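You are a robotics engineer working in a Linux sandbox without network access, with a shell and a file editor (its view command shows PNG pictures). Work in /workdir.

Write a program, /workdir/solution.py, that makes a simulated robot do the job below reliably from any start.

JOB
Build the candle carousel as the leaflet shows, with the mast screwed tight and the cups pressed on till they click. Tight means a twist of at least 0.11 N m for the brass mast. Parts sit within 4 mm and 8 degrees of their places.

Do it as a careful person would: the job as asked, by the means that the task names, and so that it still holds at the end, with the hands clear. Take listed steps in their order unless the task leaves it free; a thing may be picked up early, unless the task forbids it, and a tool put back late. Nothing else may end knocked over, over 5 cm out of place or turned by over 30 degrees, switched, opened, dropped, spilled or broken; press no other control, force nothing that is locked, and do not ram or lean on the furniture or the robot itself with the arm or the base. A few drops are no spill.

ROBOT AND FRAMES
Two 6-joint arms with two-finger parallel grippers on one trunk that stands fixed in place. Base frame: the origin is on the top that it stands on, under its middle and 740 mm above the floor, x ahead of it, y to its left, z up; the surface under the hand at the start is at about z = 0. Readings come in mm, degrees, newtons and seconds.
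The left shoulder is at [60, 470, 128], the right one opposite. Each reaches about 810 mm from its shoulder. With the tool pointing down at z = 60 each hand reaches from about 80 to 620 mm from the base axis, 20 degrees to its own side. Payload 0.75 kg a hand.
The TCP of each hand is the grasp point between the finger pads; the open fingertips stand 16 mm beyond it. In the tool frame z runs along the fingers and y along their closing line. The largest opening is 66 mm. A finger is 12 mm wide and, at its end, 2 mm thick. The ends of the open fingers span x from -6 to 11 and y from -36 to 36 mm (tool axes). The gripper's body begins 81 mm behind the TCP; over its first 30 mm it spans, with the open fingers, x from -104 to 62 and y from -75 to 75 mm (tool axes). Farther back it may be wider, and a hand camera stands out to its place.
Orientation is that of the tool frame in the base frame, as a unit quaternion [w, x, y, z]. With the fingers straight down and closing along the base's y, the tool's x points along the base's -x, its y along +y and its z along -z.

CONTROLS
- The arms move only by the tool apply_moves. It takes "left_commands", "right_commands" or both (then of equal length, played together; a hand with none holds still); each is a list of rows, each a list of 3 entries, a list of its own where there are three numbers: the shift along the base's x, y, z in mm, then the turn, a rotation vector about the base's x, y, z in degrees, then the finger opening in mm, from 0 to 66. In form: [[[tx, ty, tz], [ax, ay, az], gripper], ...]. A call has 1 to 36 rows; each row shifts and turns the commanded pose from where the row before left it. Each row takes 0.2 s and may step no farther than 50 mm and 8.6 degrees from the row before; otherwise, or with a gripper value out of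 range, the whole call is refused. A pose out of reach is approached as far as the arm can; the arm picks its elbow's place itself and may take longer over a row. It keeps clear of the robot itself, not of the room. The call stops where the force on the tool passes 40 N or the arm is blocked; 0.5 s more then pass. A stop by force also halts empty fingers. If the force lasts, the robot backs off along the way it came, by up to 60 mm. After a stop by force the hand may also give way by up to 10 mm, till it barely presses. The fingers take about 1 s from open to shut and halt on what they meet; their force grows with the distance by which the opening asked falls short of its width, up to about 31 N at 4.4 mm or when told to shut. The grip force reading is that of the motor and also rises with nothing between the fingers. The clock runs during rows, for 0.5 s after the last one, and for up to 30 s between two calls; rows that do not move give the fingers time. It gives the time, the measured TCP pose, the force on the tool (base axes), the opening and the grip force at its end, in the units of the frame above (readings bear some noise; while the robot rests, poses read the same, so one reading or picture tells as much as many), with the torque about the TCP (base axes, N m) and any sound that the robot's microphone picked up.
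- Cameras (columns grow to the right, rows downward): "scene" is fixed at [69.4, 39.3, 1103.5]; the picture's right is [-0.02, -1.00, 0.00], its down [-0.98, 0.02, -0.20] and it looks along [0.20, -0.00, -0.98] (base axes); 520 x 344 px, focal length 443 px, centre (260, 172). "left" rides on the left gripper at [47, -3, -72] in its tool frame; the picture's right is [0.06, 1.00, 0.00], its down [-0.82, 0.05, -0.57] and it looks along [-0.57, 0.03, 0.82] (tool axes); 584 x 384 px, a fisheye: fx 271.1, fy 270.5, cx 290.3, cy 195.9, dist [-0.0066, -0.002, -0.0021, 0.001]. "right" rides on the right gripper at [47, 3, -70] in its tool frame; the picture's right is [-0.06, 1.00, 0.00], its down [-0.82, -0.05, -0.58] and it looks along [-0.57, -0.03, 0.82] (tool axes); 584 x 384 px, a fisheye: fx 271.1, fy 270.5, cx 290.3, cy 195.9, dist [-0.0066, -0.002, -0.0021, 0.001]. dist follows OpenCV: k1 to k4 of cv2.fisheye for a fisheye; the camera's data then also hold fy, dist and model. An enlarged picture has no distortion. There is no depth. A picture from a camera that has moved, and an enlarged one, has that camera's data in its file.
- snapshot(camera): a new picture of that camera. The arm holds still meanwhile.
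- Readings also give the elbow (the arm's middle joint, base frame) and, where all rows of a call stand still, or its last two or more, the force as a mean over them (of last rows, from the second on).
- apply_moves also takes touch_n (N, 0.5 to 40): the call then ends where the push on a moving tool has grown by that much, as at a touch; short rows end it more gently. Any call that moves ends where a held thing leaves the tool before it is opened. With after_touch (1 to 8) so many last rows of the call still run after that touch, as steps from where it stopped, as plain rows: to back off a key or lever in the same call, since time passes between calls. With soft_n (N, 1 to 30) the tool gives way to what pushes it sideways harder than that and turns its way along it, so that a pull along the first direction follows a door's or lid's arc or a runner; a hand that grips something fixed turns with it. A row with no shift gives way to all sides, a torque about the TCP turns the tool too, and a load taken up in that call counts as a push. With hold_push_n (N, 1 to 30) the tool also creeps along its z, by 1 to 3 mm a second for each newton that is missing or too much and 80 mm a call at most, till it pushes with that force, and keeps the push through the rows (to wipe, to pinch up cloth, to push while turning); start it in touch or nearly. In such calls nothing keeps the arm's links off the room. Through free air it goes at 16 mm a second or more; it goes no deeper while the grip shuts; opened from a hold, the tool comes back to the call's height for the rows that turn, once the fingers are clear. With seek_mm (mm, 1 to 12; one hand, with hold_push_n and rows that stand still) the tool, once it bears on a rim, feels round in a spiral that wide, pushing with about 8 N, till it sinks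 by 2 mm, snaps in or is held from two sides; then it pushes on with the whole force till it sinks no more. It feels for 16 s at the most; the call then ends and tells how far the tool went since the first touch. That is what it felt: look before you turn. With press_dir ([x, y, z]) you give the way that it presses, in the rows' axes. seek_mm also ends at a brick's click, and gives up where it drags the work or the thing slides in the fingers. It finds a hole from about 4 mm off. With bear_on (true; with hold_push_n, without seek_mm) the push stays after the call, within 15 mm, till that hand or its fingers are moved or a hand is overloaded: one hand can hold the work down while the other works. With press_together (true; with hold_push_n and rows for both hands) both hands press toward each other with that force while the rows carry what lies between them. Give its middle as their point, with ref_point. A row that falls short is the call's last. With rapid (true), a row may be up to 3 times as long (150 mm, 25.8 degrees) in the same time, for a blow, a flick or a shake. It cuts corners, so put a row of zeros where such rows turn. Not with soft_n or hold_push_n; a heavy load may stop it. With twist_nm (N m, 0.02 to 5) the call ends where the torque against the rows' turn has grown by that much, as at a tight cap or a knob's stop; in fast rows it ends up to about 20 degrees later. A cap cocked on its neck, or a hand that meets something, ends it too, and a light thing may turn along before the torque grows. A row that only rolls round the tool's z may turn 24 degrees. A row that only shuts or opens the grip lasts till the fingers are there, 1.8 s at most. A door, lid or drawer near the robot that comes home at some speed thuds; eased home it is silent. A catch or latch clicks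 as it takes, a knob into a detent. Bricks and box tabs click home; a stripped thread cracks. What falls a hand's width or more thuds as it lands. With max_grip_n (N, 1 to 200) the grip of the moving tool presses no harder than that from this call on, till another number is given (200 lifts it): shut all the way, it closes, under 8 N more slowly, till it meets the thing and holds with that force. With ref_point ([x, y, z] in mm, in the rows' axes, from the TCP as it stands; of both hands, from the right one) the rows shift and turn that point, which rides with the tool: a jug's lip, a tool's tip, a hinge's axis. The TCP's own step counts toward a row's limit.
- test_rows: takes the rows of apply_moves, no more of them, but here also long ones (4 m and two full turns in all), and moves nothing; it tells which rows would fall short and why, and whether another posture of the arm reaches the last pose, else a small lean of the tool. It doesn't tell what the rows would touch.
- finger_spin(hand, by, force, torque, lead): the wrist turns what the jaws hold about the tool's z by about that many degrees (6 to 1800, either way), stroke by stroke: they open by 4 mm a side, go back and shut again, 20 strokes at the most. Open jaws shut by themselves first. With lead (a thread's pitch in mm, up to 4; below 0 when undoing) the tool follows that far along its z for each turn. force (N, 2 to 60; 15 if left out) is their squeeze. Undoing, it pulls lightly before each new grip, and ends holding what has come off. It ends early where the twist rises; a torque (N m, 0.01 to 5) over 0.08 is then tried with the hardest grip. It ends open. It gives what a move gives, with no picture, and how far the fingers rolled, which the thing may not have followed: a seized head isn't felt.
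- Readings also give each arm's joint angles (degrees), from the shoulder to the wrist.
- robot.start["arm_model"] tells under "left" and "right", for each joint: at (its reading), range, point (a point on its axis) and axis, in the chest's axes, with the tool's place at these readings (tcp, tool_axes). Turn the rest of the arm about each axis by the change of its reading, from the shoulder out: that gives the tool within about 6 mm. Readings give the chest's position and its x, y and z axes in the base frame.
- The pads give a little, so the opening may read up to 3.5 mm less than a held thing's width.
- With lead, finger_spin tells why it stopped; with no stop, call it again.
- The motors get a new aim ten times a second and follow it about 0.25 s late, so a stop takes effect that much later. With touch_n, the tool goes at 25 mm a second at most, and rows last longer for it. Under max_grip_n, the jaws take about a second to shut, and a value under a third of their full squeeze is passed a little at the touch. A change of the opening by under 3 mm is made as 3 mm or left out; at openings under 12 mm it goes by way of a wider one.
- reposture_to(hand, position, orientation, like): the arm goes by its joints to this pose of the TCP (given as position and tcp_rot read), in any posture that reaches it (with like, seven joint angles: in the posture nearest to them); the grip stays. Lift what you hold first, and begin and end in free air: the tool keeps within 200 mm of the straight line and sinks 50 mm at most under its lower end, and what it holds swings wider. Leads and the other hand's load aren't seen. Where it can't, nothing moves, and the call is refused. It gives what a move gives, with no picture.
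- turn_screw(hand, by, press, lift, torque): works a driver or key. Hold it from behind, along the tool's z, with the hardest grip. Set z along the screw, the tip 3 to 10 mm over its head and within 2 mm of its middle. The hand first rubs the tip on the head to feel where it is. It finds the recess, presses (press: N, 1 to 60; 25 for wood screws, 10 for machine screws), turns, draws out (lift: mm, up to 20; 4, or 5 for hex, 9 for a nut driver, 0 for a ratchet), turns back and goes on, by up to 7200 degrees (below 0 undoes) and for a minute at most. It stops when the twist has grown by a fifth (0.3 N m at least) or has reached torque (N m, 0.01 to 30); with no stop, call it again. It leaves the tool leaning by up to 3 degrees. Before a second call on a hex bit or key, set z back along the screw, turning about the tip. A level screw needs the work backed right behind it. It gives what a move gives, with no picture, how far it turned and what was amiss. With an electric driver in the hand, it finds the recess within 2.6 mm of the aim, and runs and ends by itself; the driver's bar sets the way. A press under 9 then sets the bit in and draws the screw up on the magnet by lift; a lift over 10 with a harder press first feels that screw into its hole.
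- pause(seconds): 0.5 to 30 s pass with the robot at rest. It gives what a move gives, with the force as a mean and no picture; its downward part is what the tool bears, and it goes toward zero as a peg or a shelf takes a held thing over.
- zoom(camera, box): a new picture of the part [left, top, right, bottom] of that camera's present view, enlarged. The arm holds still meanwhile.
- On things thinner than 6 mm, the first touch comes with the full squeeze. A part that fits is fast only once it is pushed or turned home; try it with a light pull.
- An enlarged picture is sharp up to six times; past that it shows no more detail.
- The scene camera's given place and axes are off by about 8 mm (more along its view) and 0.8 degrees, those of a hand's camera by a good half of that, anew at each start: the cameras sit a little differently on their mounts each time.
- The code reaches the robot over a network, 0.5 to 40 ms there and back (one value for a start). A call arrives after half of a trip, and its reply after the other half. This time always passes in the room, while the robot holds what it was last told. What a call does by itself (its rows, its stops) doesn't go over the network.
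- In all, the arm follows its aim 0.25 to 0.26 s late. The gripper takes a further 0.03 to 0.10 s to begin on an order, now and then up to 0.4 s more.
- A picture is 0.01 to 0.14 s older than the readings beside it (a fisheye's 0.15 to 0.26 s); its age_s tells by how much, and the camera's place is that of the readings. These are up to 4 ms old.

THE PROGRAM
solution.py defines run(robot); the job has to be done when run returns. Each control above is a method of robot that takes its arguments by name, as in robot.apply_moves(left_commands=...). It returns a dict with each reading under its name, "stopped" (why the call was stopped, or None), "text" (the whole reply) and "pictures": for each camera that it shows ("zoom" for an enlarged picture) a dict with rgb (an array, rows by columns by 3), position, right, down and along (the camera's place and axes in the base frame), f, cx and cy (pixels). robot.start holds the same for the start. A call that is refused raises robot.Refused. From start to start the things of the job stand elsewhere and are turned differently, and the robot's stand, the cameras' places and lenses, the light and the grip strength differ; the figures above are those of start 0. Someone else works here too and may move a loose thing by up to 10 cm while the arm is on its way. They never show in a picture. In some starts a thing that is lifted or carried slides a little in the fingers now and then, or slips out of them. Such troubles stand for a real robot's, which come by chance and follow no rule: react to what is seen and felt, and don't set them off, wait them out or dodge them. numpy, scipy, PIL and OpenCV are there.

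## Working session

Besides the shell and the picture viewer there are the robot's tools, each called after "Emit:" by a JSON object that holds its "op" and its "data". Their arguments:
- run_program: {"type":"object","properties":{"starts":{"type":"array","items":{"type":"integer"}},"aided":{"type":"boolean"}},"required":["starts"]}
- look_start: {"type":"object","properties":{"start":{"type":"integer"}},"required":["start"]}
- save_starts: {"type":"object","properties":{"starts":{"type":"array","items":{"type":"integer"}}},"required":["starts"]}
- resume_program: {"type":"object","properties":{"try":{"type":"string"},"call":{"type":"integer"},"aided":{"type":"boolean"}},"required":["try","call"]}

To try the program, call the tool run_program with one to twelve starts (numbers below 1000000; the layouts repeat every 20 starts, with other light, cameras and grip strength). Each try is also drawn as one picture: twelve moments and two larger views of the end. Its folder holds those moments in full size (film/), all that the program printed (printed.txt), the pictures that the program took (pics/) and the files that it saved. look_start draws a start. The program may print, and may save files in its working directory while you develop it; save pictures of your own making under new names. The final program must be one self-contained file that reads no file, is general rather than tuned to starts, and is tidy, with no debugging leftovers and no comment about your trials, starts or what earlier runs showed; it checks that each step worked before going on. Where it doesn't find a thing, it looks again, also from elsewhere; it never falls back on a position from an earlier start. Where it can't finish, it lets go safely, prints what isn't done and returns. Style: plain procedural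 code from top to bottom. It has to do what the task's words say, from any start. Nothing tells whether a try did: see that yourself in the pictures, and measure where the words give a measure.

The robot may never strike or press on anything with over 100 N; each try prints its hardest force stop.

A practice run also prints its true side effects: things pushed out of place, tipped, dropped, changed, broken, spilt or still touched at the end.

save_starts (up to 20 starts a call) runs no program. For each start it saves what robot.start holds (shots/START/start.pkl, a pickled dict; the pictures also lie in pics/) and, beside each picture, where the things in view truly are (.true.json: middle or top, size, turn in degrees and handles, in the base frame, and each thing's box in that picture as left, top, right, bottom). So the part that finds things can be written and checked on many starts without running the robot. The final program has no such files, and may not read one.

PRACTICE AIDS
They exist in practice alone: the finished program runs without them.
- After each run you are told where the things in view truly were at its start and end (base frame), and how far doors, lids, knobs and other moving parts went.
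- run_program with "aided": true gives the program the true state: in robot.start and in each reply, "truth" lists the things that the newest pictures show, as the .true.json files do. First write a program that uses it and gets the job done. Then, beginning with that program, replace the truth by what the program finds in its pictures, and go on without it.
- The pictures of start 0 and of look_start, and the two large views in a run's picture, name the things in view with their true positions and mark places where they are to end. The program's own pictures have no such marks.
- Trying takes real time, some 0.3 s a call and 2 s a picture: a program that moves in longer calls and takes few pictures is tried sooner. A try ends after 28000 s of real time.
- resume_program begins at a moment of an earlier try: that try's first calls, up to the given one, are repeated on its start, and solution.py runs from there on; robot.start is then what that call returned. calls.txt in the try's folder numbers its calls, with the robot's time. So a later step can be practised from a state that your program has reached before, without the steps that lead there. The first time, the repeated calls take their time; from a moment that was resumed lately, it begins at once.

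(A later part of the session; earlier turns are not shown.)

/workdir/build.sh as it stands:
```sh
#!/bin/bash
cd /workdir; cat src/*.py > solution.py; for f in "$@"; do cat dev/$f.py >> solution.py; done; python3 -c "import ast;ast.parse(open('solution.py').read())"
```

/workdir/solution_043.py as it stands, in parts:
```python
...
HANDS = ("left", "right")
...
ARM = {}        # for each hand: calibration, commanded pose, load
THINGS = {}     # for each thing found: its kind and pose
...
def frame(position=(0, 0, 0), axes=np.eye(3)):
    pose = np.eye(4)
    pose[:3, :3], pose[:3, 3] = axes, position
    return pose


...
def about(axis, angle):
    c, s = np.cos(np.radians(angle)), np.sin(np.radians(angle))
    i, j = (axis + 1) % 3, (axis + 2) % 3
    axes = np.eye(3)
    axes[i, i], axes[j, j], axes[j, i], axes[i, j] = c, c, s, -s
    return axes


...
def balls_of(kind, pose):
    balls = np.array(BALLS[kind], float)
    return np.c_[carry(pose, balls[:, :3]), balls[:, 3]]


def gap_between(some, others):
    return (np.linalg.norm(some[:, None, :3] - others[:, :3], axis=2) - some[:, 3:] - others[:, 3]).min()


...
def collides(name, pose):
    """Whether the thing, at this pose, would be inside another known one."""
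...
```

Emit:
{"op": "run_program", "data": {"starts": [100,101,102,103,104,105,106,107,108,109], "aided": false}}

```text
start 100: the program ran to its end; ended at 806 s after 614 calls; force stops 0; side effects: none; picture: runs/043_start100/film.png
truly, at the start (base frame, mm): chime candle middle [425.0, -190.0, 53.0], turned -90.0 degrees; chime candle middle [425.0, -240.0, 53.0], turned -90.0 degrees; chime candle middle [425.0, -290.0, 53.0], turned -90.0 degrees; brass fan wheel middle [425.0, 256.0, 29.0], turned -99.0 degrees; red star middle [265.0, 200.0, 43.0], turned -90.0 degrees; brass mast middle [295.0, 95.0, 84.0], turned -90.0 degrees; brass candle cup middle [293.0, -251.0, 24.0], turned 38.0 degrees; brass candle cup middle [169.0, -201.0, 19.0], turned 97.0 degrees; brass candle cup middle [355.0, -396.0, 24.0], turned 152.0 degrees; red iron base middle [355.0, -40.0, 21.0], turned -90.0 degrees; green work board middle [445.0, -40.0, 18.0], turned -90.0 degrees; leaflet middle [599.0, -40.0, 142.0], turned -90.0 degrees
truly, at the end (base frame, mm): chime candle middle [331.0, 0.0, 72.0], turned -61.0 degrees; chime candle middle [331.0, -82.0, 72.0], turned -92.0 degrees; chime candle middle [402.0, -41.0, 72.0], turned -92.0 degrees; brass fan wheel middle [355.0, -41.0, 171.0], turned -90.0 degrees; red star middle [354.0, -41.0, 207.0], turned -91.0 degrees; brass mast middle [355.0, -41.0, 98.0], turned -81.0 degrees; brass candle cup middle [402.0, -41.0, 38.0], turned 66.0 degrees; brass candle cup middle [331.0, -81.0, 38.0], turned 6.0 degrees; brass candle cup middle [331.0, 0.0, 38.0], turned -179.0 degrees; red iron base middle [355.0, -41.0, 21.0], turned -90.0 degrees
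The carousel is built.

start 101: the program ran to its end; ended at 777 s after 622 calls; force stops 0; side effects: none; picture: runs/043_start101/film.png
truly, at the start (base frame, mm): chime candle middle [425.0, -190.0, 53.0], turned -90.0 degrees; chime candle middle [425.0, -240.0, 53.0], turned -90.0 degrees; chime candle middle [425.0, -290.0, 53.0], turned -90.0 degrees; brass fan wheel middle [387.0, 122.0, 29.0], turned -92.0 degrees; red star middle [265.0, 200.0, 43.0], turned -90.0 degrees; brass mast middle [295.0, 95.0, 84.0], turned -90.0 degrees; brass candle cup middle [244.0, -123.0, 24.0], turned -6.0 degrees; brass candle cup middle [429.0, -357.0, 24.0], turned 177.0 degrees; brass candle cup middle [286.0, -256.0, 24.0], turned 59.0 degrees; red iron base middle [355.0, -40.0, 21.0], turned -90.0 degrees; green work board middle [445.0, -40.0, 18.0], turned -90.0 degrees; leaflet middle [599.0, -40.0, 142.0], turned -90.0 degrees
truly, at the end (base frame, mm): chime candle middle [331.0, -1.0, 72.0], turned -61.0 degrees; chime candle middle [331.0, -83.0, 72.0], turned -95.0 degrees; chime candle middle [402.0, -43.0, 72.0], turned -74.0 degrees; brass fan wheel middle [354.0, -42.0, 171.0], turned -136.0 degrees; red star middle [354.0, -42.0, 207.0], turned -91.0 degrees; brass mast middle [355.0, -42.0, 98.0], turned -85.0 degrees; brass candle cup middle [402.0, -42.0, 38.0], turned -7.0 degrees; brass candle cup middle [331.0, -82.0, 38.0], turned -159.0 degrees; brass candle cup middle [332.0, -1.0, 38.0], turned 58.0 degrees; red iron base middle [355.0, -42.0, 21.0], turned -90.0 degrees
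The carousel is built.

start 102: the program ran to its end; ended at 883 s after 736 calls; force stops 0; side effects: none; picture: runs/043_start102/film.png
truly, at the start (base frame, mm): chime candle middle [425.0, -90.0, 53.0], turned -90.0 degrees; chime candle middle [425.0, -140.0, 53.0], turned -90.0 degrees; chime candle middle [425.0, -190.0, 53.0], turned -90.0 degrees; brass fan wheel middle [430.0, 372.0, 29.0], turned 83.0 degrees; red star middle [265.0, 300.0, 43.0], turned -90.0 degrees; brass mast middle [295.0, 195.0, 84.0], turned -90.0 degrees; brass candle cup middle [383.0, 188.0, 24.0], turned 155.0 degrees; brass candle cup middle [195.0, 40.0, 24.0], turned -4.0 degrees; brass candle cup middle [234.0, -254.0, 24.0], turned 171.0 degrees; red iron base middle [355.0, 60.0, 21.0], turned -90.0 degrees; green work board middle [445.0, 60.0, 18.0], turned -90.0 degrees; leaflet middle [599.0, 60.0, 142.0], turned -90.0 degrees
truly, at the end (base frame, mm): chime candle middle [328.0, 102.0, 72.0], turned -99.0 degrees; chime candle middle [313.0, 22.0, 72.0], turned -102.0 degrees; chime candle middle [389.0, 48.0, 72.0], turned -99.0 degrees; brass fan wheel middle [343.0, 58.0, 171.0], turned 31.0 degrees; red star middle [343.0, 59.0, 207.0], turned -101.0 degrees; brass mast middle [343.0, 57.0, 98.0], turned -93.0 degrees; brass candle cup middle [327.0, 102.0, 38.0], turned 142.0 degrees; brass candle cup middle [389.0, 49.0, 38.0], turned -34.0 degrees; brass candle cup middle [313.0, 22.0, 38.0], turned -158.0 degrees; red iron base middle [343.0, 57.0, 21.0], turned -100.0 degrees; soap bar middle [310.0, -685.0, 9.0], turned -2.0 degrees
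truly, parts that move: red mailer left inner wall turns from 90 (shut) to 0 (open) degrees: 0 at the start, 0 to 0 on the way, 0 at the end; red mailer left outer wall turns from 90 (shut) to 0 (open) degrees: -0 at the start, -0 to -0 on the way, -0 at the end
The carousel is built.

start 103: the program ran to its end; ended at 797 s after 605 calls; force stops 0; side effects: none; picture: runs/043_start103/film.png
truly, at the start (base frame, mm): chime candle middle [425.0, -140.0, 53.0], turned -90.0 degrees; chime candle middle [425.0, -190.0, 53.0], turned -90.0 degrees; chime candle middle [425.0, -240.0, 53.0], turned -90.0 degrees; brass fan wheel middle [430.0, 313.0, 29.0], turned -178.0 degrees; red star middle [265.0, 250.0, 43.0], turned -90.0 degrees; brass mast middle [295.0, 145.0, 84.0], turned -90.0 degrees; brass candle cup middle [452.0, -295.0, 24.0], turned -97.0 degrees; brass candle cup middle [238.0, 45.0, 24.0], turned 73.0 degrees; brass candle cup middle [350.0, -107.0, 24.0], turned 164.0 degrees; red iron base middle [355.0, 10.0, 21.0], turned -90.0 degrees; green work board middle [445.0, 10.0, 18.0], turned -90.0 degrees; leaflet middle [599.0, 10.0, 142.0], turned -90.0 degrees
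truly, at the end (base frame, mm): chime candle middle [331.0, 51.0, 72.0], turned -80.0 degrees; chime candle middle [331.0, -30.0, 72.0], turned -97.0 degrees; chime candle middle [401.0, 9.0, 72.0], turned -91.0 degrees; brass fan wheel middle [355.0, 10.0, 171.0], turned 179.0 degrees; red star middle [354.0, 10.0, 207.0], turned -91.0 degrees; brass mast middle [354.0, 10.0, 98.0], turned -82.0 degrees; brass candle cup middle [330.0, -31.0, 38.0], turned -91.0 degrees; brass candle cup middle [401.0, 9.0, 38.0], turned 88.0 degrees; brass candle cup middle [331.0, 51.0, 38.0], turned 147.0 degrees
truly, parts that move: red mailer left inner wall turns from 90 (shut) to 0 (open) degrees: 0 at the start, 0 to 0 on the way, 0 at the end
The carousel is built.

start 104: the program ran to its end; ended at 731 s after 584 calls; force stops 0; side effects: none; picture: runs/043_start104/film.png
truly, at the start (base frame, mm): chime candle middle [425.0, -90.0, 53.0], turned -90.0 degrees; chime candle middle [425.0, -140.0, 53.0], turned -90.0 degrees; chime candle middle [425.0, -190.0, 53.0], turned -90.0 degrees; brass fan wheel middle [435.0, 368.0, 29.0], turned 34.0 degrees; red star middle [265.0, 300.0, 43.0], turned -90.0 degrees; brass mast middle [295.0, 195.0, 84.0], turned -90.0 degrees; brass candle cup middle [209.0, 265.0, 24.0], turned -52.0 degrees; brass candle cup middle [223.0, -32.0, 24.0], turned -132.0 degrees; brass candle cup middle [298.0, -260.0, 24.0], turned -164.0 degrees; red iron base middle [355.0, 60.0, 21.0], turned -90.0 degrees; green work board middle [445.0, 60.0, 18.0], turned -90.0 degrees; leaflet middle [599.0, 60.0, 142.0], turned -90.0 degrees
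truly, at the end (base frame, mm): chime candle middle [331.0, 102.0, 72.0], turned -108.0 degrees; chime candle middle [399.0, 59.0, 72.0], turned 175.0 degrees; chime candle middle [327.0, 20.0, 72.0], turned -95.0 degrees; brass fan wheel middle [352.0, 60.0, 171.0], turned -2.0 degrees; red star middle [352.0, 60.0, 207.0], turned -92.0 degrees; brass mast middle [352.0, 60.0, 98.0], turned -84.0 degrees; brass candle cup middle [327.0, 20.0, 38.0], turned -51.0 degrees; brass candle cup middle [399.0, 58.0, 38.0], turned 137.0 degrees; brass candle cup middle [330.0, 102.0, 38.0], turned -153.0 degrees; red iron base middle [352.0, 60.0, 21.0], turned -92.0 degrees; soap bar middle [310.0, -685.0, 9.0], turned -2.0 degrees
The carousel is built.

start 105: the program ran to its end; ended at 842 s after 651 calls; force stops 0; side effects: none; picture: runs/043_start105/film.png
truly, at the start (base frame, mm): chime candle middle [425.0, -90.0, 53.0], turned -90.0 degrees; chime candle middle [425.0, -140.0, 53.0], turned -90.0 degrees; chime candle middle [425.0, -190.0, 53.0], turned -90.0 degrees; brass fan wheel middle [387.0, 232.0, 29.0], turned 175.0 degrees; red star middle [265.0, 300.0, 43.0], turned -90.0 degrees; brass mast middle [295.0, 195.0, 84.0], turned -90.0 degrees; brass candle cup middle [284.0, -291.0, 24.0], turned -142.0 degrees; brass candle cup middle [194.0, -175.0, 24.0], turned 33.0 degrees; brass candle cup middle [372.0, -237.0, 24.0], turned 118.0 degrees; red iron base middle [355.0, 60.0, 21.0], turned -90.0 degrees; green work board middle [445.0, 60.0, 18.0], turned -90.0 degrees; leaflet middle [599.0, 60.0, 142.0], turned -90.0 degrees
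truly, at the end (base frame, mm): chime candle middle [326.0, 102.0, 72.0], turned -107.0 degrees; chime candle middle [305.0, 24.0, 72.0], turned -106.0 degrees; chime candle middle [384.0, 45.0, 72.0], turned -73.0 degrees; brass fan wheel middle [338.0, 57.0, 171.0], turned 121.0 degrees; red star middle [338.0, 57.0, 207.0], turned -103.0 degrees; brass mast middle [338.0, 57.0, 98.0], turned -100.0 degrees; brass candle cup middle [384.0, 46.0, 38.0], turned -158.0 degrees; brass candle cup middle [326.0, 103.0, 38.0], turned 35.0 degrees; brass candle cup middle [305.0, 24.0, 38.0], turned 69.0 degrees; red iron base middle [338.0, 57.0, 21.0], turned -105.0 degrees; soap bar middle [310.0, -685.0, 9.0], turned -2.0 degrees
truly, parts that move: red mailer left inner wall turns from 90 (shut) to 0 (open) degrees: 0 at the start, 0 to 0 on the way, 0 at the end; red mailer left outer wall turns from 90 (shut) to 0 (open) degrees: -0 at the start, -0 to -0 on the way, -0 at the end; red mailer left back ear turns from 90 (shut) to 0 (open) degrees: 0 at the start, 0 to 0 on the way, 0 at the end
The carousel is built.

start 106: the program ran to its end; ended at 770 s after 618 calls; force stops 0; side effects: none; picture: runs/043_start106/film.png
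truly, at the start (base frame, mm): chime candle middle [425.0, -140.0, 53.0], turned -90.0 degrees; chime candle middle [425.0, -190.0, 53.0], turned -90.0 degrees; chime candle middle [425.0, -240.0, 53.0], turned -90.0 degrees; brass fan wheel middle [410.0, 292.0, 29.0], turned -76.0 degrees; red star middle [265.0, 250.0, 43.0], turned -90.0 degrees; brass mast middle [295.0, 145.0, 84.0], turned -90.0 degrees; brass candle cup middle [433.0, 131.0, 24.0], turned -127.0 degrees; brass candle cup middle [340.0, -193.0, 24.0], turned 28.0 degrees; brass candle cup middle [267.0, -175.0, 24.0], turned 135.0 degrees; red iron base middle [355.0, 10.0, 21.0], turned -90.0 degrees; green work board middle [445.0, 10.0, 18.0], turned -90.0 degrees; leaflet middle [599.0, 10.0, 142.0], turned -90.0 degrees
truly, at the end (base frame, mm): chime candle middle [331.0, 50.0, 72.0], turned -79.0 degrees; chime candle middle [328.0, -31.0, 72.0], turned -96.0 degrees; chime candle middle [400.0, 8.0, 72.0], turned -90.0 degrees; brass fan wheel middle [353.0, 9.0, 171.0], turned -91.0 degrees; red star middle [353.0, 8.0, 207.0], turned -92.0 degrees; brass mast middle [353.0, 9.0, 98.0], turned -84.0 degrees; brass candle cup middle [331.0, 51.0, 38.0], turned 125.0 degrees; brass candle cup middle [328.0, -31.0, 38.0], turned 62.0 degrees; brass candle cup middle [400.0, 7.0, 38.0], turned 161.0 degrees
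The carousel is built.

start 107: the program ran to its end; ended at 837 s after 673 calls; force stops 0; side effects: none; picture: runs/043_start107/film.png
truly, at the start (base frame, mm): chime candle middle [425.0, -140.0, 53.0], turned -90.0 degrees; chime candle middle [425.0, -190.0, 53.0], turned -90.0 degrees; chime candle middle [425.0, -240.0, 53.0], turned -90.0 degrees; brass fan wheel middle [419.0, 341.0, 29.0], turned 121.0 degrees; red star middle [265.0, 250.0, 43.0], turned -90.0 degrees; brass mast middle [295.0, 145.0, 84.0], turned -90.0 degrees; brass candle cup middle [169.0, -230.0, 15.0], turned -19.0 degrees; brass candle cup middle [219.0, -132.0, 24.0], turned -142.0 degrees; brass candle cup middle [287.0, -100.0, 24.0], turned -175.0 degrees; red iron base middle [355.0, 10.0, 21.0], turned -90.0 degrees; green work board middle [445.0, 10.0, 18.0], turned -90.0 degrees; leaflet middle [599.0, 10.0, 142.0], turned -90.0 degrees
truly, at the end (base frame, mm): chime candle middle [332.0, 50.0, 72.0], turned -82.0 degrees; chime candle middle [332.0, -31.0, 72.0], turned -94.0 degrees; chime candle middle [402.0, 9.0, 72.0], turned -90.0 degrees; brass fan wheel middle [355.0, 10.0, 171.0], turned 91.0 degrees; red star middle [356.0, 10.0, 207.0], turned -90.0 degrees; brass mast middle [355.0, 10.0, 98.0], turned -86.0 degrees; brass candle cup middle [331.0, -31.0, 38.0], turned -114.0 degrees; brass candle cup middle [402.0, 10.0, 38.0], turned -129.0 degrees; brass candle cup middle [331.0, 51.0, 38.0], turned 160.0 degrees
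truly, parts that move: red mailer left inner wall turns from 90 (shut) to 0 (open) degrees: 0 at the start, 0 to 0 on the way, 0 at the end
The carousel is built.

start 108: the program ran to its end; ended at 926 s after 629 calls; force stops 0; side effects: none; picture: runs/043_start108/film.png
truly, at the start (base frame, mm): chime candle middle [425.0, -90.0, 53.0], turned -90.0 degrees; chime candle middle [425.0, -140.0, 53.0], turned -90.0 degrees; chime candle middle [425.0, -190.0, 53.0], turned -90.0 degrees; brass fan wheel middle [173.0, 312.0, 23.0], turned 78.0 degrees; red star middle [265.0, 300.0, 43.0], turned -90.0 degrees; brass mast middle [295.0, 195.0, 84.0], turned -90.0 degrees; brass candle cup middle [360.0, -131.0, 24.0], turned 127.0 degrees; brass candle cup middle [176.0, 18.0, 20.0], turned 94.0 degrees; brass candle cup middle [318.0, -249.0, 24.0], turned -116.0 degrees; red iron base middle [355.0, 60.0, 21.0], turned -90.0 degrees; green work board middle [445.0, 60.0, 18.0], turned -90.0 degrees; leaflet middle [599.0, 60.0, 142.0], turned -90.0 degrees
truly, at the end (base frame, mm): chime candle middle [332.0, 101.0, 72.0], turned -77.0 degrees; chime candle middle [401.0, 60.0, 72.0], turned 175.0 degrees; chime candle middle [331.0, 20.0, 72.0], turned -91.0 degrees; brass fan wheel middle [202.0, 248.0, 29.0], turned 109.0 degrees; red star middle [265.0, 300.0, 43.0], turned -90.0 degrees; brass mast middle [355.0, 60.0, 98.0], turned -81.0 degrees; brass candle cup middle [402.0, 60.0, 38.0], turned 37.0 degrees; brass candle cup middle [331.0, 101.0, 38.0], turned -173.0 degrees; brass candle cup middle [331.0, 20.0, 38.0], turned -126.0 degrees; red iron base middle [355.0, 60.0, 21.0], turned -90.0 degrees
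truly, parts that move: red mailer left inner wall turns from 90 (shut) to 0 (open) degrees: 0 at the start, 0 to 0 on the way, 0 at the end
Not done. These parts are not fast in their places: fan, star

start 109: the program ran to its end; ended at 853 s after 652 calls; force stops 0; side effects: none; picture: runs/043_start109/film.png
truly, at the start (base frame, mm): chime candle middle [375.0, -140.0, 53.0], turned -90.0 degrees; chime candle middle [375.0, -190.0, 53.0], turned -90.0 degrees; chime candle middle [375.0, -240.0, 53.0], turned -90.0 degrees; brass fan wheel middle [357.0, 294.0, 29.0], turned -20.0 degrees; red star middle [215.0, 250.0, 43.0], turned -90.0 degrees; brass mast middle [245.0, 145.0, 84.0], turned -90.0 degrees; brass candle cup middle [328.0, -216.0, 24.0], turned 93.0 degrees; brass candle cup middle [199.0, -276.0, 24.0], turned -7.0 degrees; brass candle cup middle [286.0, -101.0, 24.0], turned 7.0 degrees; red iron base middle [305.0, 10.0, 21.0], turned -90.0 degrees; green work board middle [395.0, 10.0, 18.0], turned -90.0 degrees; leaflet middle [549.0, 10.0, 142.0], turned -90.0 degrees
truly, at the end (base frame, mm): chime candle middle [282.0, 50.0, 72.0], turned -83.0 degrees; chime candle middle [282.0, -31.0, 72.0], turned -92.0 degrees; chime candle middle [352.0, 9.0, 72.0], turned -75.0 degrees; brass fan wheel middle [305.0, 10.0, 171.0], turned -45.0 degrees; red star middle [306.0, 10.0, 207.0], turned 90.0 degrees; brass mast middle [305.0, 10.0, 98.0], turned -84.0 degrees; brass candle cup middle [282.0, -31.0, 38.0], turned 105.0 degrees; brass candle cup middle [282.0, 51.0, 38.0], turned 15.0 degrees; brass candle cup middle [352.0, 10.0, 38.0], turned 111.0 degrees
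truly, parts that move: red mailer left inner wall turns from 90 (shut) to 0 (open) degrees: 0 at the start, 0 to 0 on the way, 0 at the end
The carousel is built.
```

View /workdir/runs/043_start108/film.png

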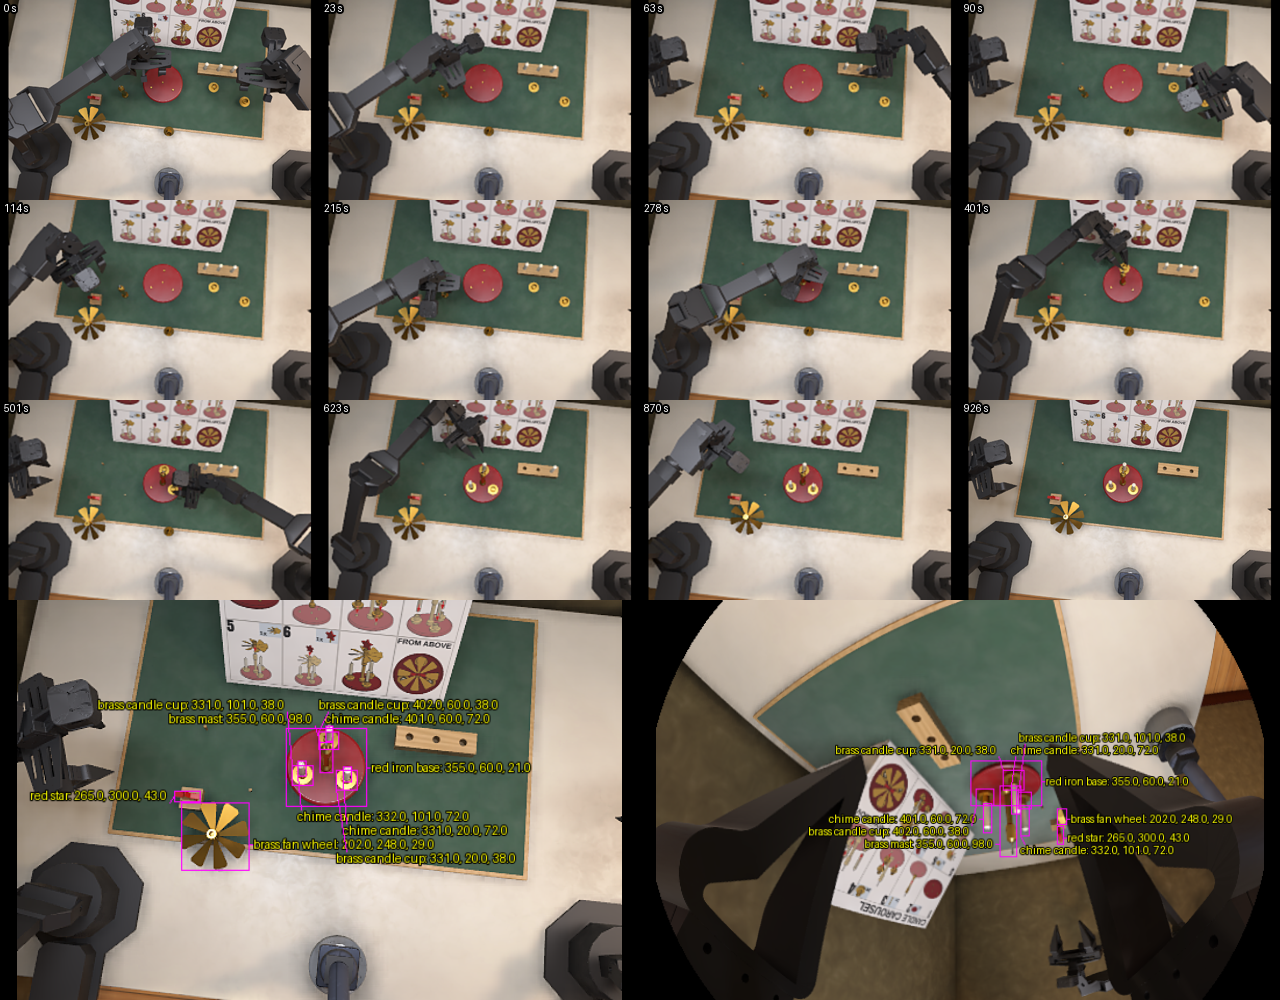

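```bash
cd /workdir; ls runs/043_start108; ls runs/043_start108/pics | wc -l; sed -n 1,3p runs/043_start108/calls.txt | cut -c1-200; grep -n -i "stop\|left the" runs/043_start108/calls.txt | cut -c1-200; tail -150 runs/043_start108/calls.txt | cut -c1-110 | awk 'NR%3==0'
```

```text
calls.txt
film
film.png
pics
printed.txt
solution.py
344
1 0.8 s reposture_to
2 4.4 s apply_moves
3 5.1 s reposture_to
482 650.9 s apply_moves
485 653.7 s apply_moves
488 657.9 s apply_moves
491 658.9 s zoom
494 670.8 s apply_moves
497 674.1 s apply_moves
500 675.5 s zoom
503 678.0 s zoom
506 685.5 s apply_moves
509 689.4 s reposture_to
512 703.7 s apply_moves
515 711.9 s apply_moves
518 715.0 s apply_moves
521 717.6 s apply_moves
524 720.6 s apply_moves
527 724.0 s apply_moves
530 727.9 s apply_moves
533 732.6 s apply_moves
536 735.7 s apply_moves
539 738.2 s apply_moves
542 741.3 s apply_moves
545 744.6 s apply_moves
548 748.6 s apply_moves
551 759.5 s apply_moves
554 764.2 s apply_moves
557 770.5 s apply_moves
560 779.4 s apply_moves
563 784.8 s snapshot
566 789.4 s snapshot
569 792.1 s snapshot
572 804.0 s apply_moves
575 807.9 s apply_moves
578 815.0 s apply_moves
581 817.8 s apply_moves
584 831.0 s apply_moves
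587 839.0 s apply_moves
590 849.0 s apply_moves
593 852.1 s apply_moves
596 856.0 s apply_moves
599 859.1 s apply_moves
602 867.9 s apply_moves
605 870.4 s snapshot
608 879.0 s snapshot
611 890.0 s apply_moves
614 893.1 s apply_moves
617 897.1 s apply_moves
620 900.1 s apply_moves
623 909.9 s apply_moves
626 916.1 s apply_moves
629 926.2 s apply_moves
```

```bash
cd /workdir && ./build.sh h && ls runs/043_start108/pics | grep -v json | tail -75 | tr '\n' ' '
```

```text
426_zoom.png 429_zoom.png 437_zoom.png 440_zoom.png 442_zoom.png 445_zoom.png 446_zoom.png 449_zoom.png 450_zoom.png 453_zoom.png 460_zoom.png 461_zoom.png 465_zoom.png 471_zoom.png 474_zoom.png 476_zoom.png 479_zoom.png 480_zoom.png 483_zoom.png 484_zoom.png 488_zoom.png 495_zoom.png 496_zoom.png 501_zoom.png 506_zoom.png 509_zoom.png 511_zoom.png 514_zoom.png 515_zoom.png 518_zoom.png 519_zoom.png 525_zoom.png 533_zoom.png 534_zoom.png 538_zoom.png 543_zoom.png 546_zoom.png 548_zoom.png 557_zoom.png 560_left.png 563_left.png 566_left.png 569_left.png 572_left.png 575_left.png 579_right.png 583_right.png 586_right.png 589_right.png 592_right.png 595_right.png 598_right.png 601_right.png 604_right.png 609_right.png 612_right.png 615_right.png 619_left.png 622_left.png 625_left.png 628_left.png 633_left.png 636_left.png 639_left.png 642_left.png 645_left.png 648_left.png 653_left.png 656_left.png 660_right.png 663_right.png 666_right.png 669_right.png 673_right.png 677_right.png 
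```

Emit:
{"op": "run_program", "data": {"starts": [108,105,102], "aided": true}}

```text
start 108: the program ran to its end; ended at 804 s after 626 calls; force stops 0; side effects: none; picture: runs/044_start108/film.png
truly, at the start (base frame, mm): chime candle middle [425.0, -90.0, 53.0], turned -90.0 degrees; chime candle middle [425.0, -140.0, 53.0], turned -90.0 degrees; chime candle middle [425.0, -190.0, 53.0], turned -90.0 degrees; brass fan wheel middle [173.0, 312.0, 23.0], turned 78.0 degrees; red star middle [265.0, 300.0, 43.0], turned -90.0 degrees; brass mast middle [295.0, 195.0, 84.0], turned -90.0 degrees; brass candle cup middle [360.0, -131.0, 24.0], turned 127.0 degrees; brass candle cup middle [176.0, 18.0, 20.0], turned 94.0 degrees; brass candle cup middle [318.0, -249.0, 24.0], turned -116.0 degrees; red iron base middle [355.0, 60.0, 21.0], turned -90.0 degrees; green work board middle [445.0, 60.0, 18.0], turned -90.0 degrees; leaflet middle [599.0, 60.0, 142.0], turned -90.0 degrees
truly, at the end (base frame, mm): chime candle middle [331.0, 101.0, 72.0], turned -82.0 degrees; chime candle middle [400.0, 58.0, 72.0], turned 175.0 degrees; chime candle middle [329.0, 20.0, 72.0], turned -93.0 degrees; brass fan wheel middle [353.0, 59.0, 171.0], turned -89.0 degrees; red star middle [353.0, 59.0, 207.0], turned -91.0 degrees; brass mast middle [353.0, 59.0, 98.0], turned -87.0 degrees; brass candle cup middle [400.0, 58.0, 38.0], turned 11.0 degrees; brass candle cup middle [331.0, 101.0, 38.0], turned -166.0 degrees; brass candle cup middle [328.0, 19.0, 38.0], turned -123.0 degrees; red iron base middle [353.0, 59.0, 21.0], turned -92.0 degrees; soap bar middle [310.0, -685.0, 9.0], turned -2.0 degrees
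The carousel is built.

start 105: the program ran to its end; ended at 762 s after 585 calls; force stops 0; side effects: none; picture: runs/044_start105/film.png
truly, at the start (base frame, mm): chime candle middle [425.0, -90.0, 53.0], turned -90.0 degrees; chime candle middle [425.0, -140.0, 53.0], turned -90.0 degrees; chime candle middle [425.0, -190.0, 53.0], turned -90.0 degrees; brass fan wheel middle [387.0, 232.0, 29.0], turned 175.0 degrees; red star middle [265.0, 300.0, 43.0], turned -90.0 degrees; brass mast middle [295.0, 195.0, 84.0], turned -90.0 degrees; brass candle cup middle [284.0, -291.0, 24.0], turned -142.0 degrees; brass candle cup middle [194.0, -175.0, 24.0], turned 33.0 degrees; brass candle cup middle [372.0, -237.0, 24.0], turned 118.0 degrees; red iron base middle [355.0, 60.0, 21.0], turned -90.0 degrees; green work board middle [445.0, 60.0, 18.0], turned -90.0 degrees; leaflet middle [599.0, 60.0, 142.0], turned -90.0 degrees
truly, at the end (base frame, mm): chime candle middle [331.0, 101.0, 72.0], turned -74.0 degrees; chime candle middle [402.0, 60.0, 72.0], turned 177.0 degrees; chime candle middle [332.0, 20.0, 72.0], turned -89.0 degrees; brass fan wheel middle [354.0, 61.0, 171.0], turned 136.0 degrees; red star middle [355.0, 61.0, 207.0], turned -89.0 degrees; brass mast middle [355.0, 60.0, 98.0], turned -83.0 degrees; brass candle cup middle [402.0, 60.0, 38.0], turned -139.0 degrees; brass candle cup middle [331.0, 101.0, 38.0], turned 52.0 degrees; brass candle cup middle [331.0, 20.0, 38.0], turned 130.0 degrees; red iron base middle [355.0, 60.0, 21.0], turned -90.0 degrees; soap bar middle [310.0, -685.0, 9.0], turned -2.0 degrees
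truly, parts that move: red mailer left inner wall turns from 90 (shut) to 0 (open) degrees: 0 at the start, 0 to 0 on the way, 0 at the end; red mailer left outer wall turns from 90 (shut) to 0 (open) degrees: -0 at the start, -0 to -0 on the way, -0 at the end; red mailer left back ear turns from 90 (shut) to 0 (open) degrees: 0 at the start, 0 to 0 on the way, 0 at the end
The carousel is built.

start 102: the program ran to its end; ended at 703 s after 592 calls; force stops 0; side effects: none; picture: runs/044_start102/film.png
truly, at the start (base frame, mm): chime candle middle [425.0, -90.0, 53.0], turned -90.0 degrees; chime candle middle [425.0, -140.0, 53.0], turned -90.0 degrees; chime candle middle [425.0, -190.0, 53.0], turned -90.0 degrees; brass fan wheel middle [430.0, 372.0, 29.0], turned 83.0 degrees; red star middle [265.0, 300.0, 43.0], turned -90.0 degrees; brass mast middle [295.0, 195.0, 84.0], turned -90.0 degrees; brass candle cup middle [383.0, 188.0, 24.0], turned 155.0 degrees; brass candle cup middle [195.0, 40.0, 24.0], turned -4.0 degrees; brass candle cup middle [234.0, -254.0, 24.0], turned 171.0 degrees; red iron base middle [355.0, 60.0, 21.0], turned -90.0 degrees; green work board middle [445.0, 60.0, 18.0], turned -90.0 degrees; leaflet middle [599.0, 60.0, 142.0], turned -90.0 degrees
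truly, at the end (base frame, mm): chime candle middle [331.0, 101.0, 72.0], turned -80.0 degrees; chime candle middle [402.0, 60.0, 72.0], turned 178.0 degrees; chime candle middle [331.0, 20.0, 72.0], turned -93.0 degrees; brass fan wheel middle [355.0, 59.0, 171.0], turned 48.0 degrees; red star middle [355.0, 59.0, 207.0], turned -90.0 degrees; brass mast middle [355.0, 60.0, 98.0], turned -120.0 degrees; brass candle cup middle [331.0, 101.0, 38.0], turned 159.0 degrees; brass candle cup middle [402.0, 60.0, 38.0], turned -24.0 degrees; brass candle cup middle [331.0, 19.0, 38.0], turned -149.0 degrees; red iron base middle [355.0, 60.0, 21.0], turned -90.0 degrees; soap bar middle [310.0, -685.0, 9.0], turned -2.0 degrees
truly, parts that move: red mailer left inner wall turns from 90 (shut) to 0 (open) degrees: 0 at the start, 0 to 0 on the way, 0 at the end
The carousel is built.
```

```bash
cd /workdir && python3 - <<'E'
import cv2,numpy as np
d='runs/043_start108/pics/'
fs=['533_zoom','534_zoom','538_zoom','543_zoom','546_zoom','548_zoom','557_zoom','560_left','563_left','566_left','569_left','572_left']
ims=[]
for f in fs:
    im=cv2.imread(d+f+'.png'); s=320/max(im.shape[:2]); im=cv2.resize(im,None,fx=s,fy=s,interpolation=cv2.INTER_AREA)
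    c=np.zeros((320,320,3),np.uint8); c[:im.shape[0],:im.shape[1]]=im; cv2.putText(c,f,(4,14),0,0.5,(0,255,255),1); ims.append(c)
cv2.imwrite('/tmp/a.png',np.vstack([np.hstack(ims[i:i+4]) for i in range(0,12,4)]))
E
sed -n 478,565p runs/043_start108/calls.txt | awk '{printf "%s:%s:%s ",$1,$2,substr($4,1,4)}'; echo; awk '/> screw_tight/,/< screw_tight/' runs/044_start102/log.txt | cut -c1-200
```

```text
478:647.2:appl 479:647.9:appl 480:648.6:appl 481:649.4:appl 482:650.9:appl 483:650.9:zoom 484:652.6:appl 485:653.7:appl 486:654.8:appl 487:656.4:appl 488:657.9:appl 489:658.6:appl 490:658.6:zoom 491:658.9:zoom 492:663.9:appl 493:670.0:appl 494:670.8:appl 495:670.8:zoom 496:673.2:appl 497:674.1:appl 498:674.8:appl 499:675.5:appl 500:675.5:zoom 501:677.0:appl 502:678.0:appl 503:678.0:zoom 504:679.8:appl 505:679.9:zoom 506:685.5:appl 507:687.2:appl 508:688.5:appl 509:689.4:repo 510:697.9:appl 511:703.0:appl 512:703.7:appl 513:703.7:zoom 514:711.2:appl 515:711.9:appl 516:712.0:snap 517:714.3:appl 518:715.0:appl 519:715.1:snap 520:716.8:appl 521:717.6:appl 522:717.6:snap 523:719.9:appl 524:720.6:appl 525:720.7:snap 526:723.3:appl 527:724.0:appl 528:724.0:snap 529:727.2:appl 530:727.9:appl 531:727.9:snap 532:729.9:appl 533:732.6:appl 534:733.3:appl 535:733.3:snap 536:735.7:appl 537:736.4:appl 538:736.5:snap 539:738.2:appl 540:739.0:appl 541:739.0:snap 542:741.3:appl 543:742.0:appl 544:742.1:snap 545:744.6:appl 546:745.4:appl 547:745.4:snap 548:748.6:appl 549:749.3:appl 550:749.3:snap 551:759.5:appl 552:760.2:appl 553:760.2:snap 554:764.2:appl 555:764.9:appl 556:764.9:snap 557:770.5:appl 558:771.2:appl 559:771.3:snap 560:779.4:appl 561:784.1:appl 562:784.8:appl 563:784.8:snap 564:788.6:appl 565:789.4:appl 
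 136   > screw_tight (left)
 137       push F10 at [-0.6  0.3  5.6] tilt [-0.   0.2] [2.2, -2.9, 0.8]
 138       roll j5 150 twist 0.013 open 18.0 tcp [355.7  62.5 129.4] [355, 60, 21] y-90 t0 z9 [355, 61, 104] y-114 t1 z29
 139       push F0 at [-2.2  1.1  6.4] tilt [0.4 0.3] [4.4, -6.5, -0.6]
 141       roll j5 -150 twist 0.002 open 34.2 tcp [355.8  62.9 130.6] [355, 60, 21] y-90 t0 z9 [355, 60, 102] y-114 t0 z27
 142       sight #47 mast 0.91 d[ 2.3 -0.7  2.6] tilt 0.3 at [356.8  61.5  28.1]  [355, 60, 102] y-114 t0 z27
 147       push F7 at [ 0.5 -3.   4.7] tilt [-0.3  0.6] [-1.4, 3.2, 1.8]
 148       roll j5 150 twist 0.042 open 18.6 tcp [358.3  60.1 130.7] [355, 60, 21] y-90 t0 z9 [355, 60, 101] y-51 t0 z26
 149       push F0 at [ 1.6 -1.1  3.7] tilt [-0.2  0.1] [3.0, -6.3, 1.5]
 151       roll j5 -150 twist -0.020 open 33.6 tcp [358.5  59.1 130.3] [355, 60, 21] y-90 t0 z9 [355, 60, 101] y-51 t0 z26
 152       sight #48 mast 0.89 d[-1.3  0.8  1.2] tilt 0.4 at [357.   60.8  26.7]  [355, 60, 101] y-51 t0 z26
 156       push F7 at [0.  0.5 0.5] tilt [-0.1 -0.1] [6.0, -8.1, 8.5]
 157       roll j5 150 twist 0.036 open 18.6 tcp [355.   61.3 126.6] [355, 60, 21] y-90 t0 z9 [355, 60, 101] y10 t0 z26
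 158       push F0 at [-1.6  0.1 -0.4] tilt [ 0.2 -0.2] [3.3, -3.8, 0.1]
 160       roll j5 -150 twist 0.020 open 34.5 tcp [355.7  60.5 126.9] [355, 60, 21] y-90 t0 z9 [355, 60, 101] y9 t0 z26
 161       sight #49 mast 0.89 d[ 1.6 -0.2  0.4] tilt 0.3 at [356.6  61.   25.8]  [355, 60, 101] y9 t0 z26
 166       push F7 at [0.2 0.4 2.4] tilt [-0.1 -0.1] [0.3, 0.0, 1.6]
 167       roll j5 150 twist 0.014 open 18.6 tcp [356.1  60.9 126.2] [355, 60, 21] y-90 t0 z9 [355, 60, 100] y74 t0 z25
 168       push F0 at [-0.4  0.1  1.5] tilt [0.  0.2] [5.6, -8.3, 1.0]
 170       roll j5 -150 twist 0.006 open 33.6 tcp [356.1  62.  127. ] [355, 60, 21] y-90 t0 z9 [355, 60, 100] y74 t0 z25
 171       sight #50 mast 0.89 d[ 0.9  0.2 -0.2] tilt 0.4 at [357.1  61.3  25.2]  [355, 60, 100] y74 t0 z25
 176       push F7 at [-1.1  0.5  1.9] tilt [0.4 0.1] [-0.9, 0.9, 1.7]
 177       roll j5 150 twist 0.070 open 18.6 tcp [355.8  61.  125.6] [355, 60, 21] y-90 t0 z9 [355, 60, 99] y135 t0 z24
 178       push F0 at [-1.8 -1.3  0.7] tilt [0.4 1. ] [0.1, -0.6, 0.4]
 180       roll j5 -150 twist -0.010 open 34.5 tcp [355.9  61.5 125.5] [355, 60, 21] y-90 t0 z9 [355, 60, 99] y135 t0 z24
 181       sight #51 mast 0.91 d[ 1.4  1.4 -1.3] tilt 0.2 at [356.3  61.1  24.2]  [355, 60, 99] y135 t0 z24
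 184       push F7 at [ 0.3 -0.6  0.7] tilt [-0.3  0.4] [5.5, -8.1, 8.6]
 185     !! apply_moves ['stopped in row 24 (left hand): the torque grew by the amount asked; the commanded pose is now the measured one']
 185       roll j5 107 twist -0.109 open 18.6 tcp [355.   60.9 124.7] [355, 60, 21] y-90 t0 z9 [355, 60, 98] y-116 t0 z23
 186       push F0 at [-2.7 -1.5 -0.1] tilt [0.8 0.9] [-4.3, 5.9, 0.5]
 189       roll j5 -150 twist -0.009 open 34.5 tcp [355.2  60.  125.1] [355, 60, 21] y-90 t0 z9 [355, 60, 98] y-116 t0 z23
 190       sight #52 mast 0.91 d[ 1.8  1.4 -1.9] tilt 0.2 at [355.7  61.   23.5]  [355, 60, 98] y-116 t0 z23
 198       push F10 at [-1.7  1.4 -0.2] tilt [ 0.3 -0.1] [4.5, -5.9, 8.4]
 199       roll j5 -147 twist 0.146 open 18.3 tcp [356.   62.9 124.9] [355, 60, 21] y-90 t0 z9 [355, 60, 98] y-116 t0 z23
 200       roll j5 -144 twist 0.186 open 18.3 tcp [356.1  63.1 124.9] [355, 60, 21] y-90 t0 z9 [355, 60, 98] y-118 t0 z23
 201       roll j5 -141 twist 0.216 open 18.3 tcp [356.1  63.3 125.3] [355, 60, 21] y-90 t0 z9 [355, 60, 98] y-120 t0 z23
 201   < screw_tight True
```

View /tmp/a.png

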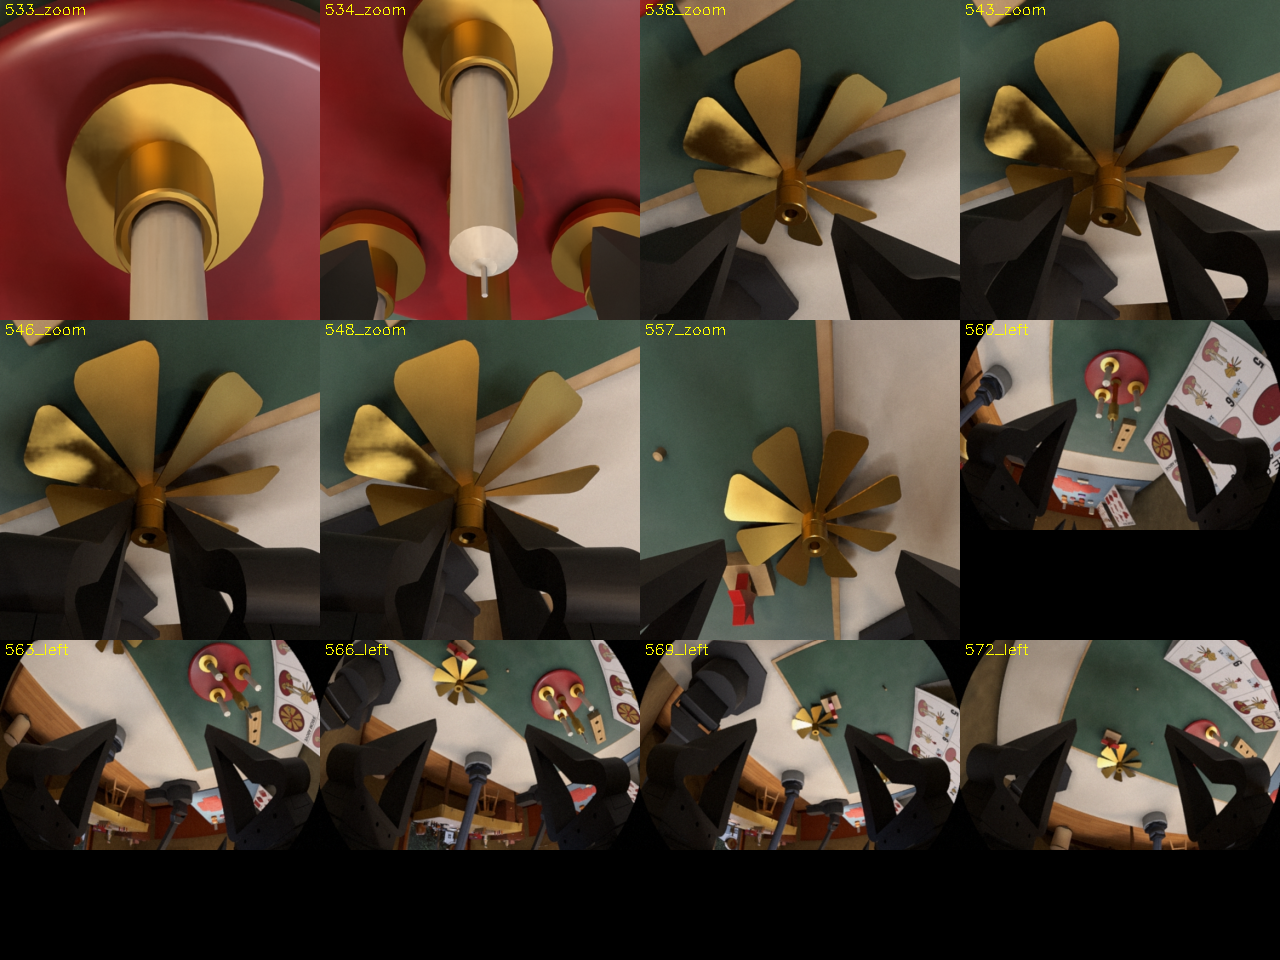

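```bash
cd /workdir && python3 - <<'E'
import importlib.util,numpy as np
exec(open('solution_043.py').read())
for h in HANDS: ARM[h]={'load':None}
THINGS['base']={'kind':'base','pose':frame([355,60,9]),'built':True}
THINGS['block']={'kind':'block','pose':frame([265,300,9]),'built':False}
THINGS['fan']={'kind':'fan','pose':frame([202,248,9],about(2,109)),'built':False}
print(collides('fan',THINGS['fan']['pose']),gap_between(balls_of('fan',THINGS['fan']['pose']),balls_of('block',THINGS['block']['pose'])))
E
grep -n "push(hand, [0-9]" src_bak_038/60_steps.py src_bak_036/60_steps.py; for r in 03[0-9] 04[0-4]; do for d in runs/${r}_start*; do [ -f $d/log.txt ] && grep -A3 "> sits (.* mast" $d/log.txt | grep "< inspect" | sed "s|.*inspect (|$(basename $d) |" | awk '{gsub(/[][)]/," "); printf "%s(%d,%d:%s) ", $1,$2,$3,$7}'; done; done 2>/dev/null | fold -w 200
```

```text
True -8.457516727205707
src_bak_038/60_steps.py:137:        push(hand, 4)
src_bak_038/60_steps.py:138:        push(hand, 0)
src_bak_038/60_steps.py:288:        push(hand, 0)
src_bak_038/60_steps.py:306:    push(hand, 0)
src_bak_038/60_steps.py:326:    push(hand, 10)
src_bak_038/60_steps.py:337:        push(hand, 10)
src_bak_038/60_steps.py:397:                fast = not push(hand, 3)["stopped"]
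src_bak_038/60_steps.py:400:                    push(hand, 0)
src_bak_036/60_steps.py:135:        push(hand, 4)
src_bak_036/60_steps.py:136:        push(hand, 0)
src_bak_036/60_steps.py:270:        push(hand, 0)
src_bak_036/60_steps.py:288:    push(hand, 0)
src_bak_036/60_steps.py:309:        push(hand, 10)
src_bak_036/60_steps.py:314:            push(hand, 10)
src_bak_036/60_steps.py:376:                fast = not push(hand, 3)["stopped"]
src_bak_036/60_steps.py:379:                    push(hand, 0)
030_start0(355,-38:-0.9) 030_start1(354,-39:0.5) 030_start10(354,62:0.6) 030_start11(352,14:0.3) 030_start13(308,7:-0.3) 030_start14(357,62:0.7) 030_start15(301,13:-0.6) 030_start4(348,63:-0.3) 030_st
art5(351,63:0.3) 030_start6(352,11:-0.5) 030_start8(354,55:-0.4) 030_start9(306,13:0.3) 031_start10(350,58:-5.5) 031_start11(348,15:-2.9) 031_start14(357,61:0.1) 031_start2(357,60:0.1) 031_start4(348,
62:0.1) 031_start5(351,63:0.1) 031_start6(351,10:-1.) 031_start8(350,54:-3.8) 033_start22(356,61:0.3) 033_start23(356,10:0.1) 033_start26(353,10:-0.3) 033_start27(361,3:-1.3) 033_start28(354,54:-1.) 0
33_start30(349,57:-6.2) 033_start34(352,60:-3.9) 033_start37(303,8:-1.5) 034_start0(353,-37:0.4) 034_start1(353,-39:1.7) 034_start12(311,10:0.) 034_start16(307,9:-2.) 034_start17(305,8:-1.2) 034_start
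18(349,62:0.) 034_start19(355,-37:-0.1) 034_start3(354,10:-1.1) 034_start7(355,3:-4.5) 035_start0(353,-39:0.2) 035_start1(356,-39:-0.2) 035_start15(303,12:0.6) 035_start2(353,59:-2.6) 035_start5(351,6
3:-0.1) 035_start7(361,3:-1.3) 035_start8(349,53:-4.9) 036_start1(354,-38:1.) 036_start10(342,57:-10.7) 036_start12(310,11:0.) 036_start13(308,7:0.1) 036_start16(309,9:-0.2) 036_start3(354,11:-0.4) 03
6_start9(306,13:0.3) 037_start1(356,-38:-0.) 037_start12(311,11:0.) 037_start13(307,7:-0.5) 037_start16(310,9:0.3) 037_start18(351,61:43.6) 037_start2(354,60:-2.1) 037_start5(346,62:-4.9) 038_start40(
353,-39:0.3) 038_start41(356,-40:-0.1) 038_start42(357,61:0.4) 038_start43(354,10:-1.1) 038_start44(347,62:-0.3) 038_start45(349,62:-1.6) 038_start46(352,10:-0.4) 038_start47(358,2:-3.3) 038_start48(3
52,55:-0.9) 038_start49(306,15:0.4) 042_start50(342,56:-12.8) 042_start51(352,10:-1.3) 042_start52(311,10:-0.1) 042_start53(307,6:-0.3) 042_start54(352,61:-3.4) 042_start55(303,12:0.3) 042_start56(308
,11:-1.6) 042_start57(303,8:-2.2) 042_start58(348,62:-1.9) 042_start59(355,-39:-0.1) 044_start102(356,60:-0.1) 044_start105(351,63:-0.1) 044_start108(353,54:-2.5) 
```

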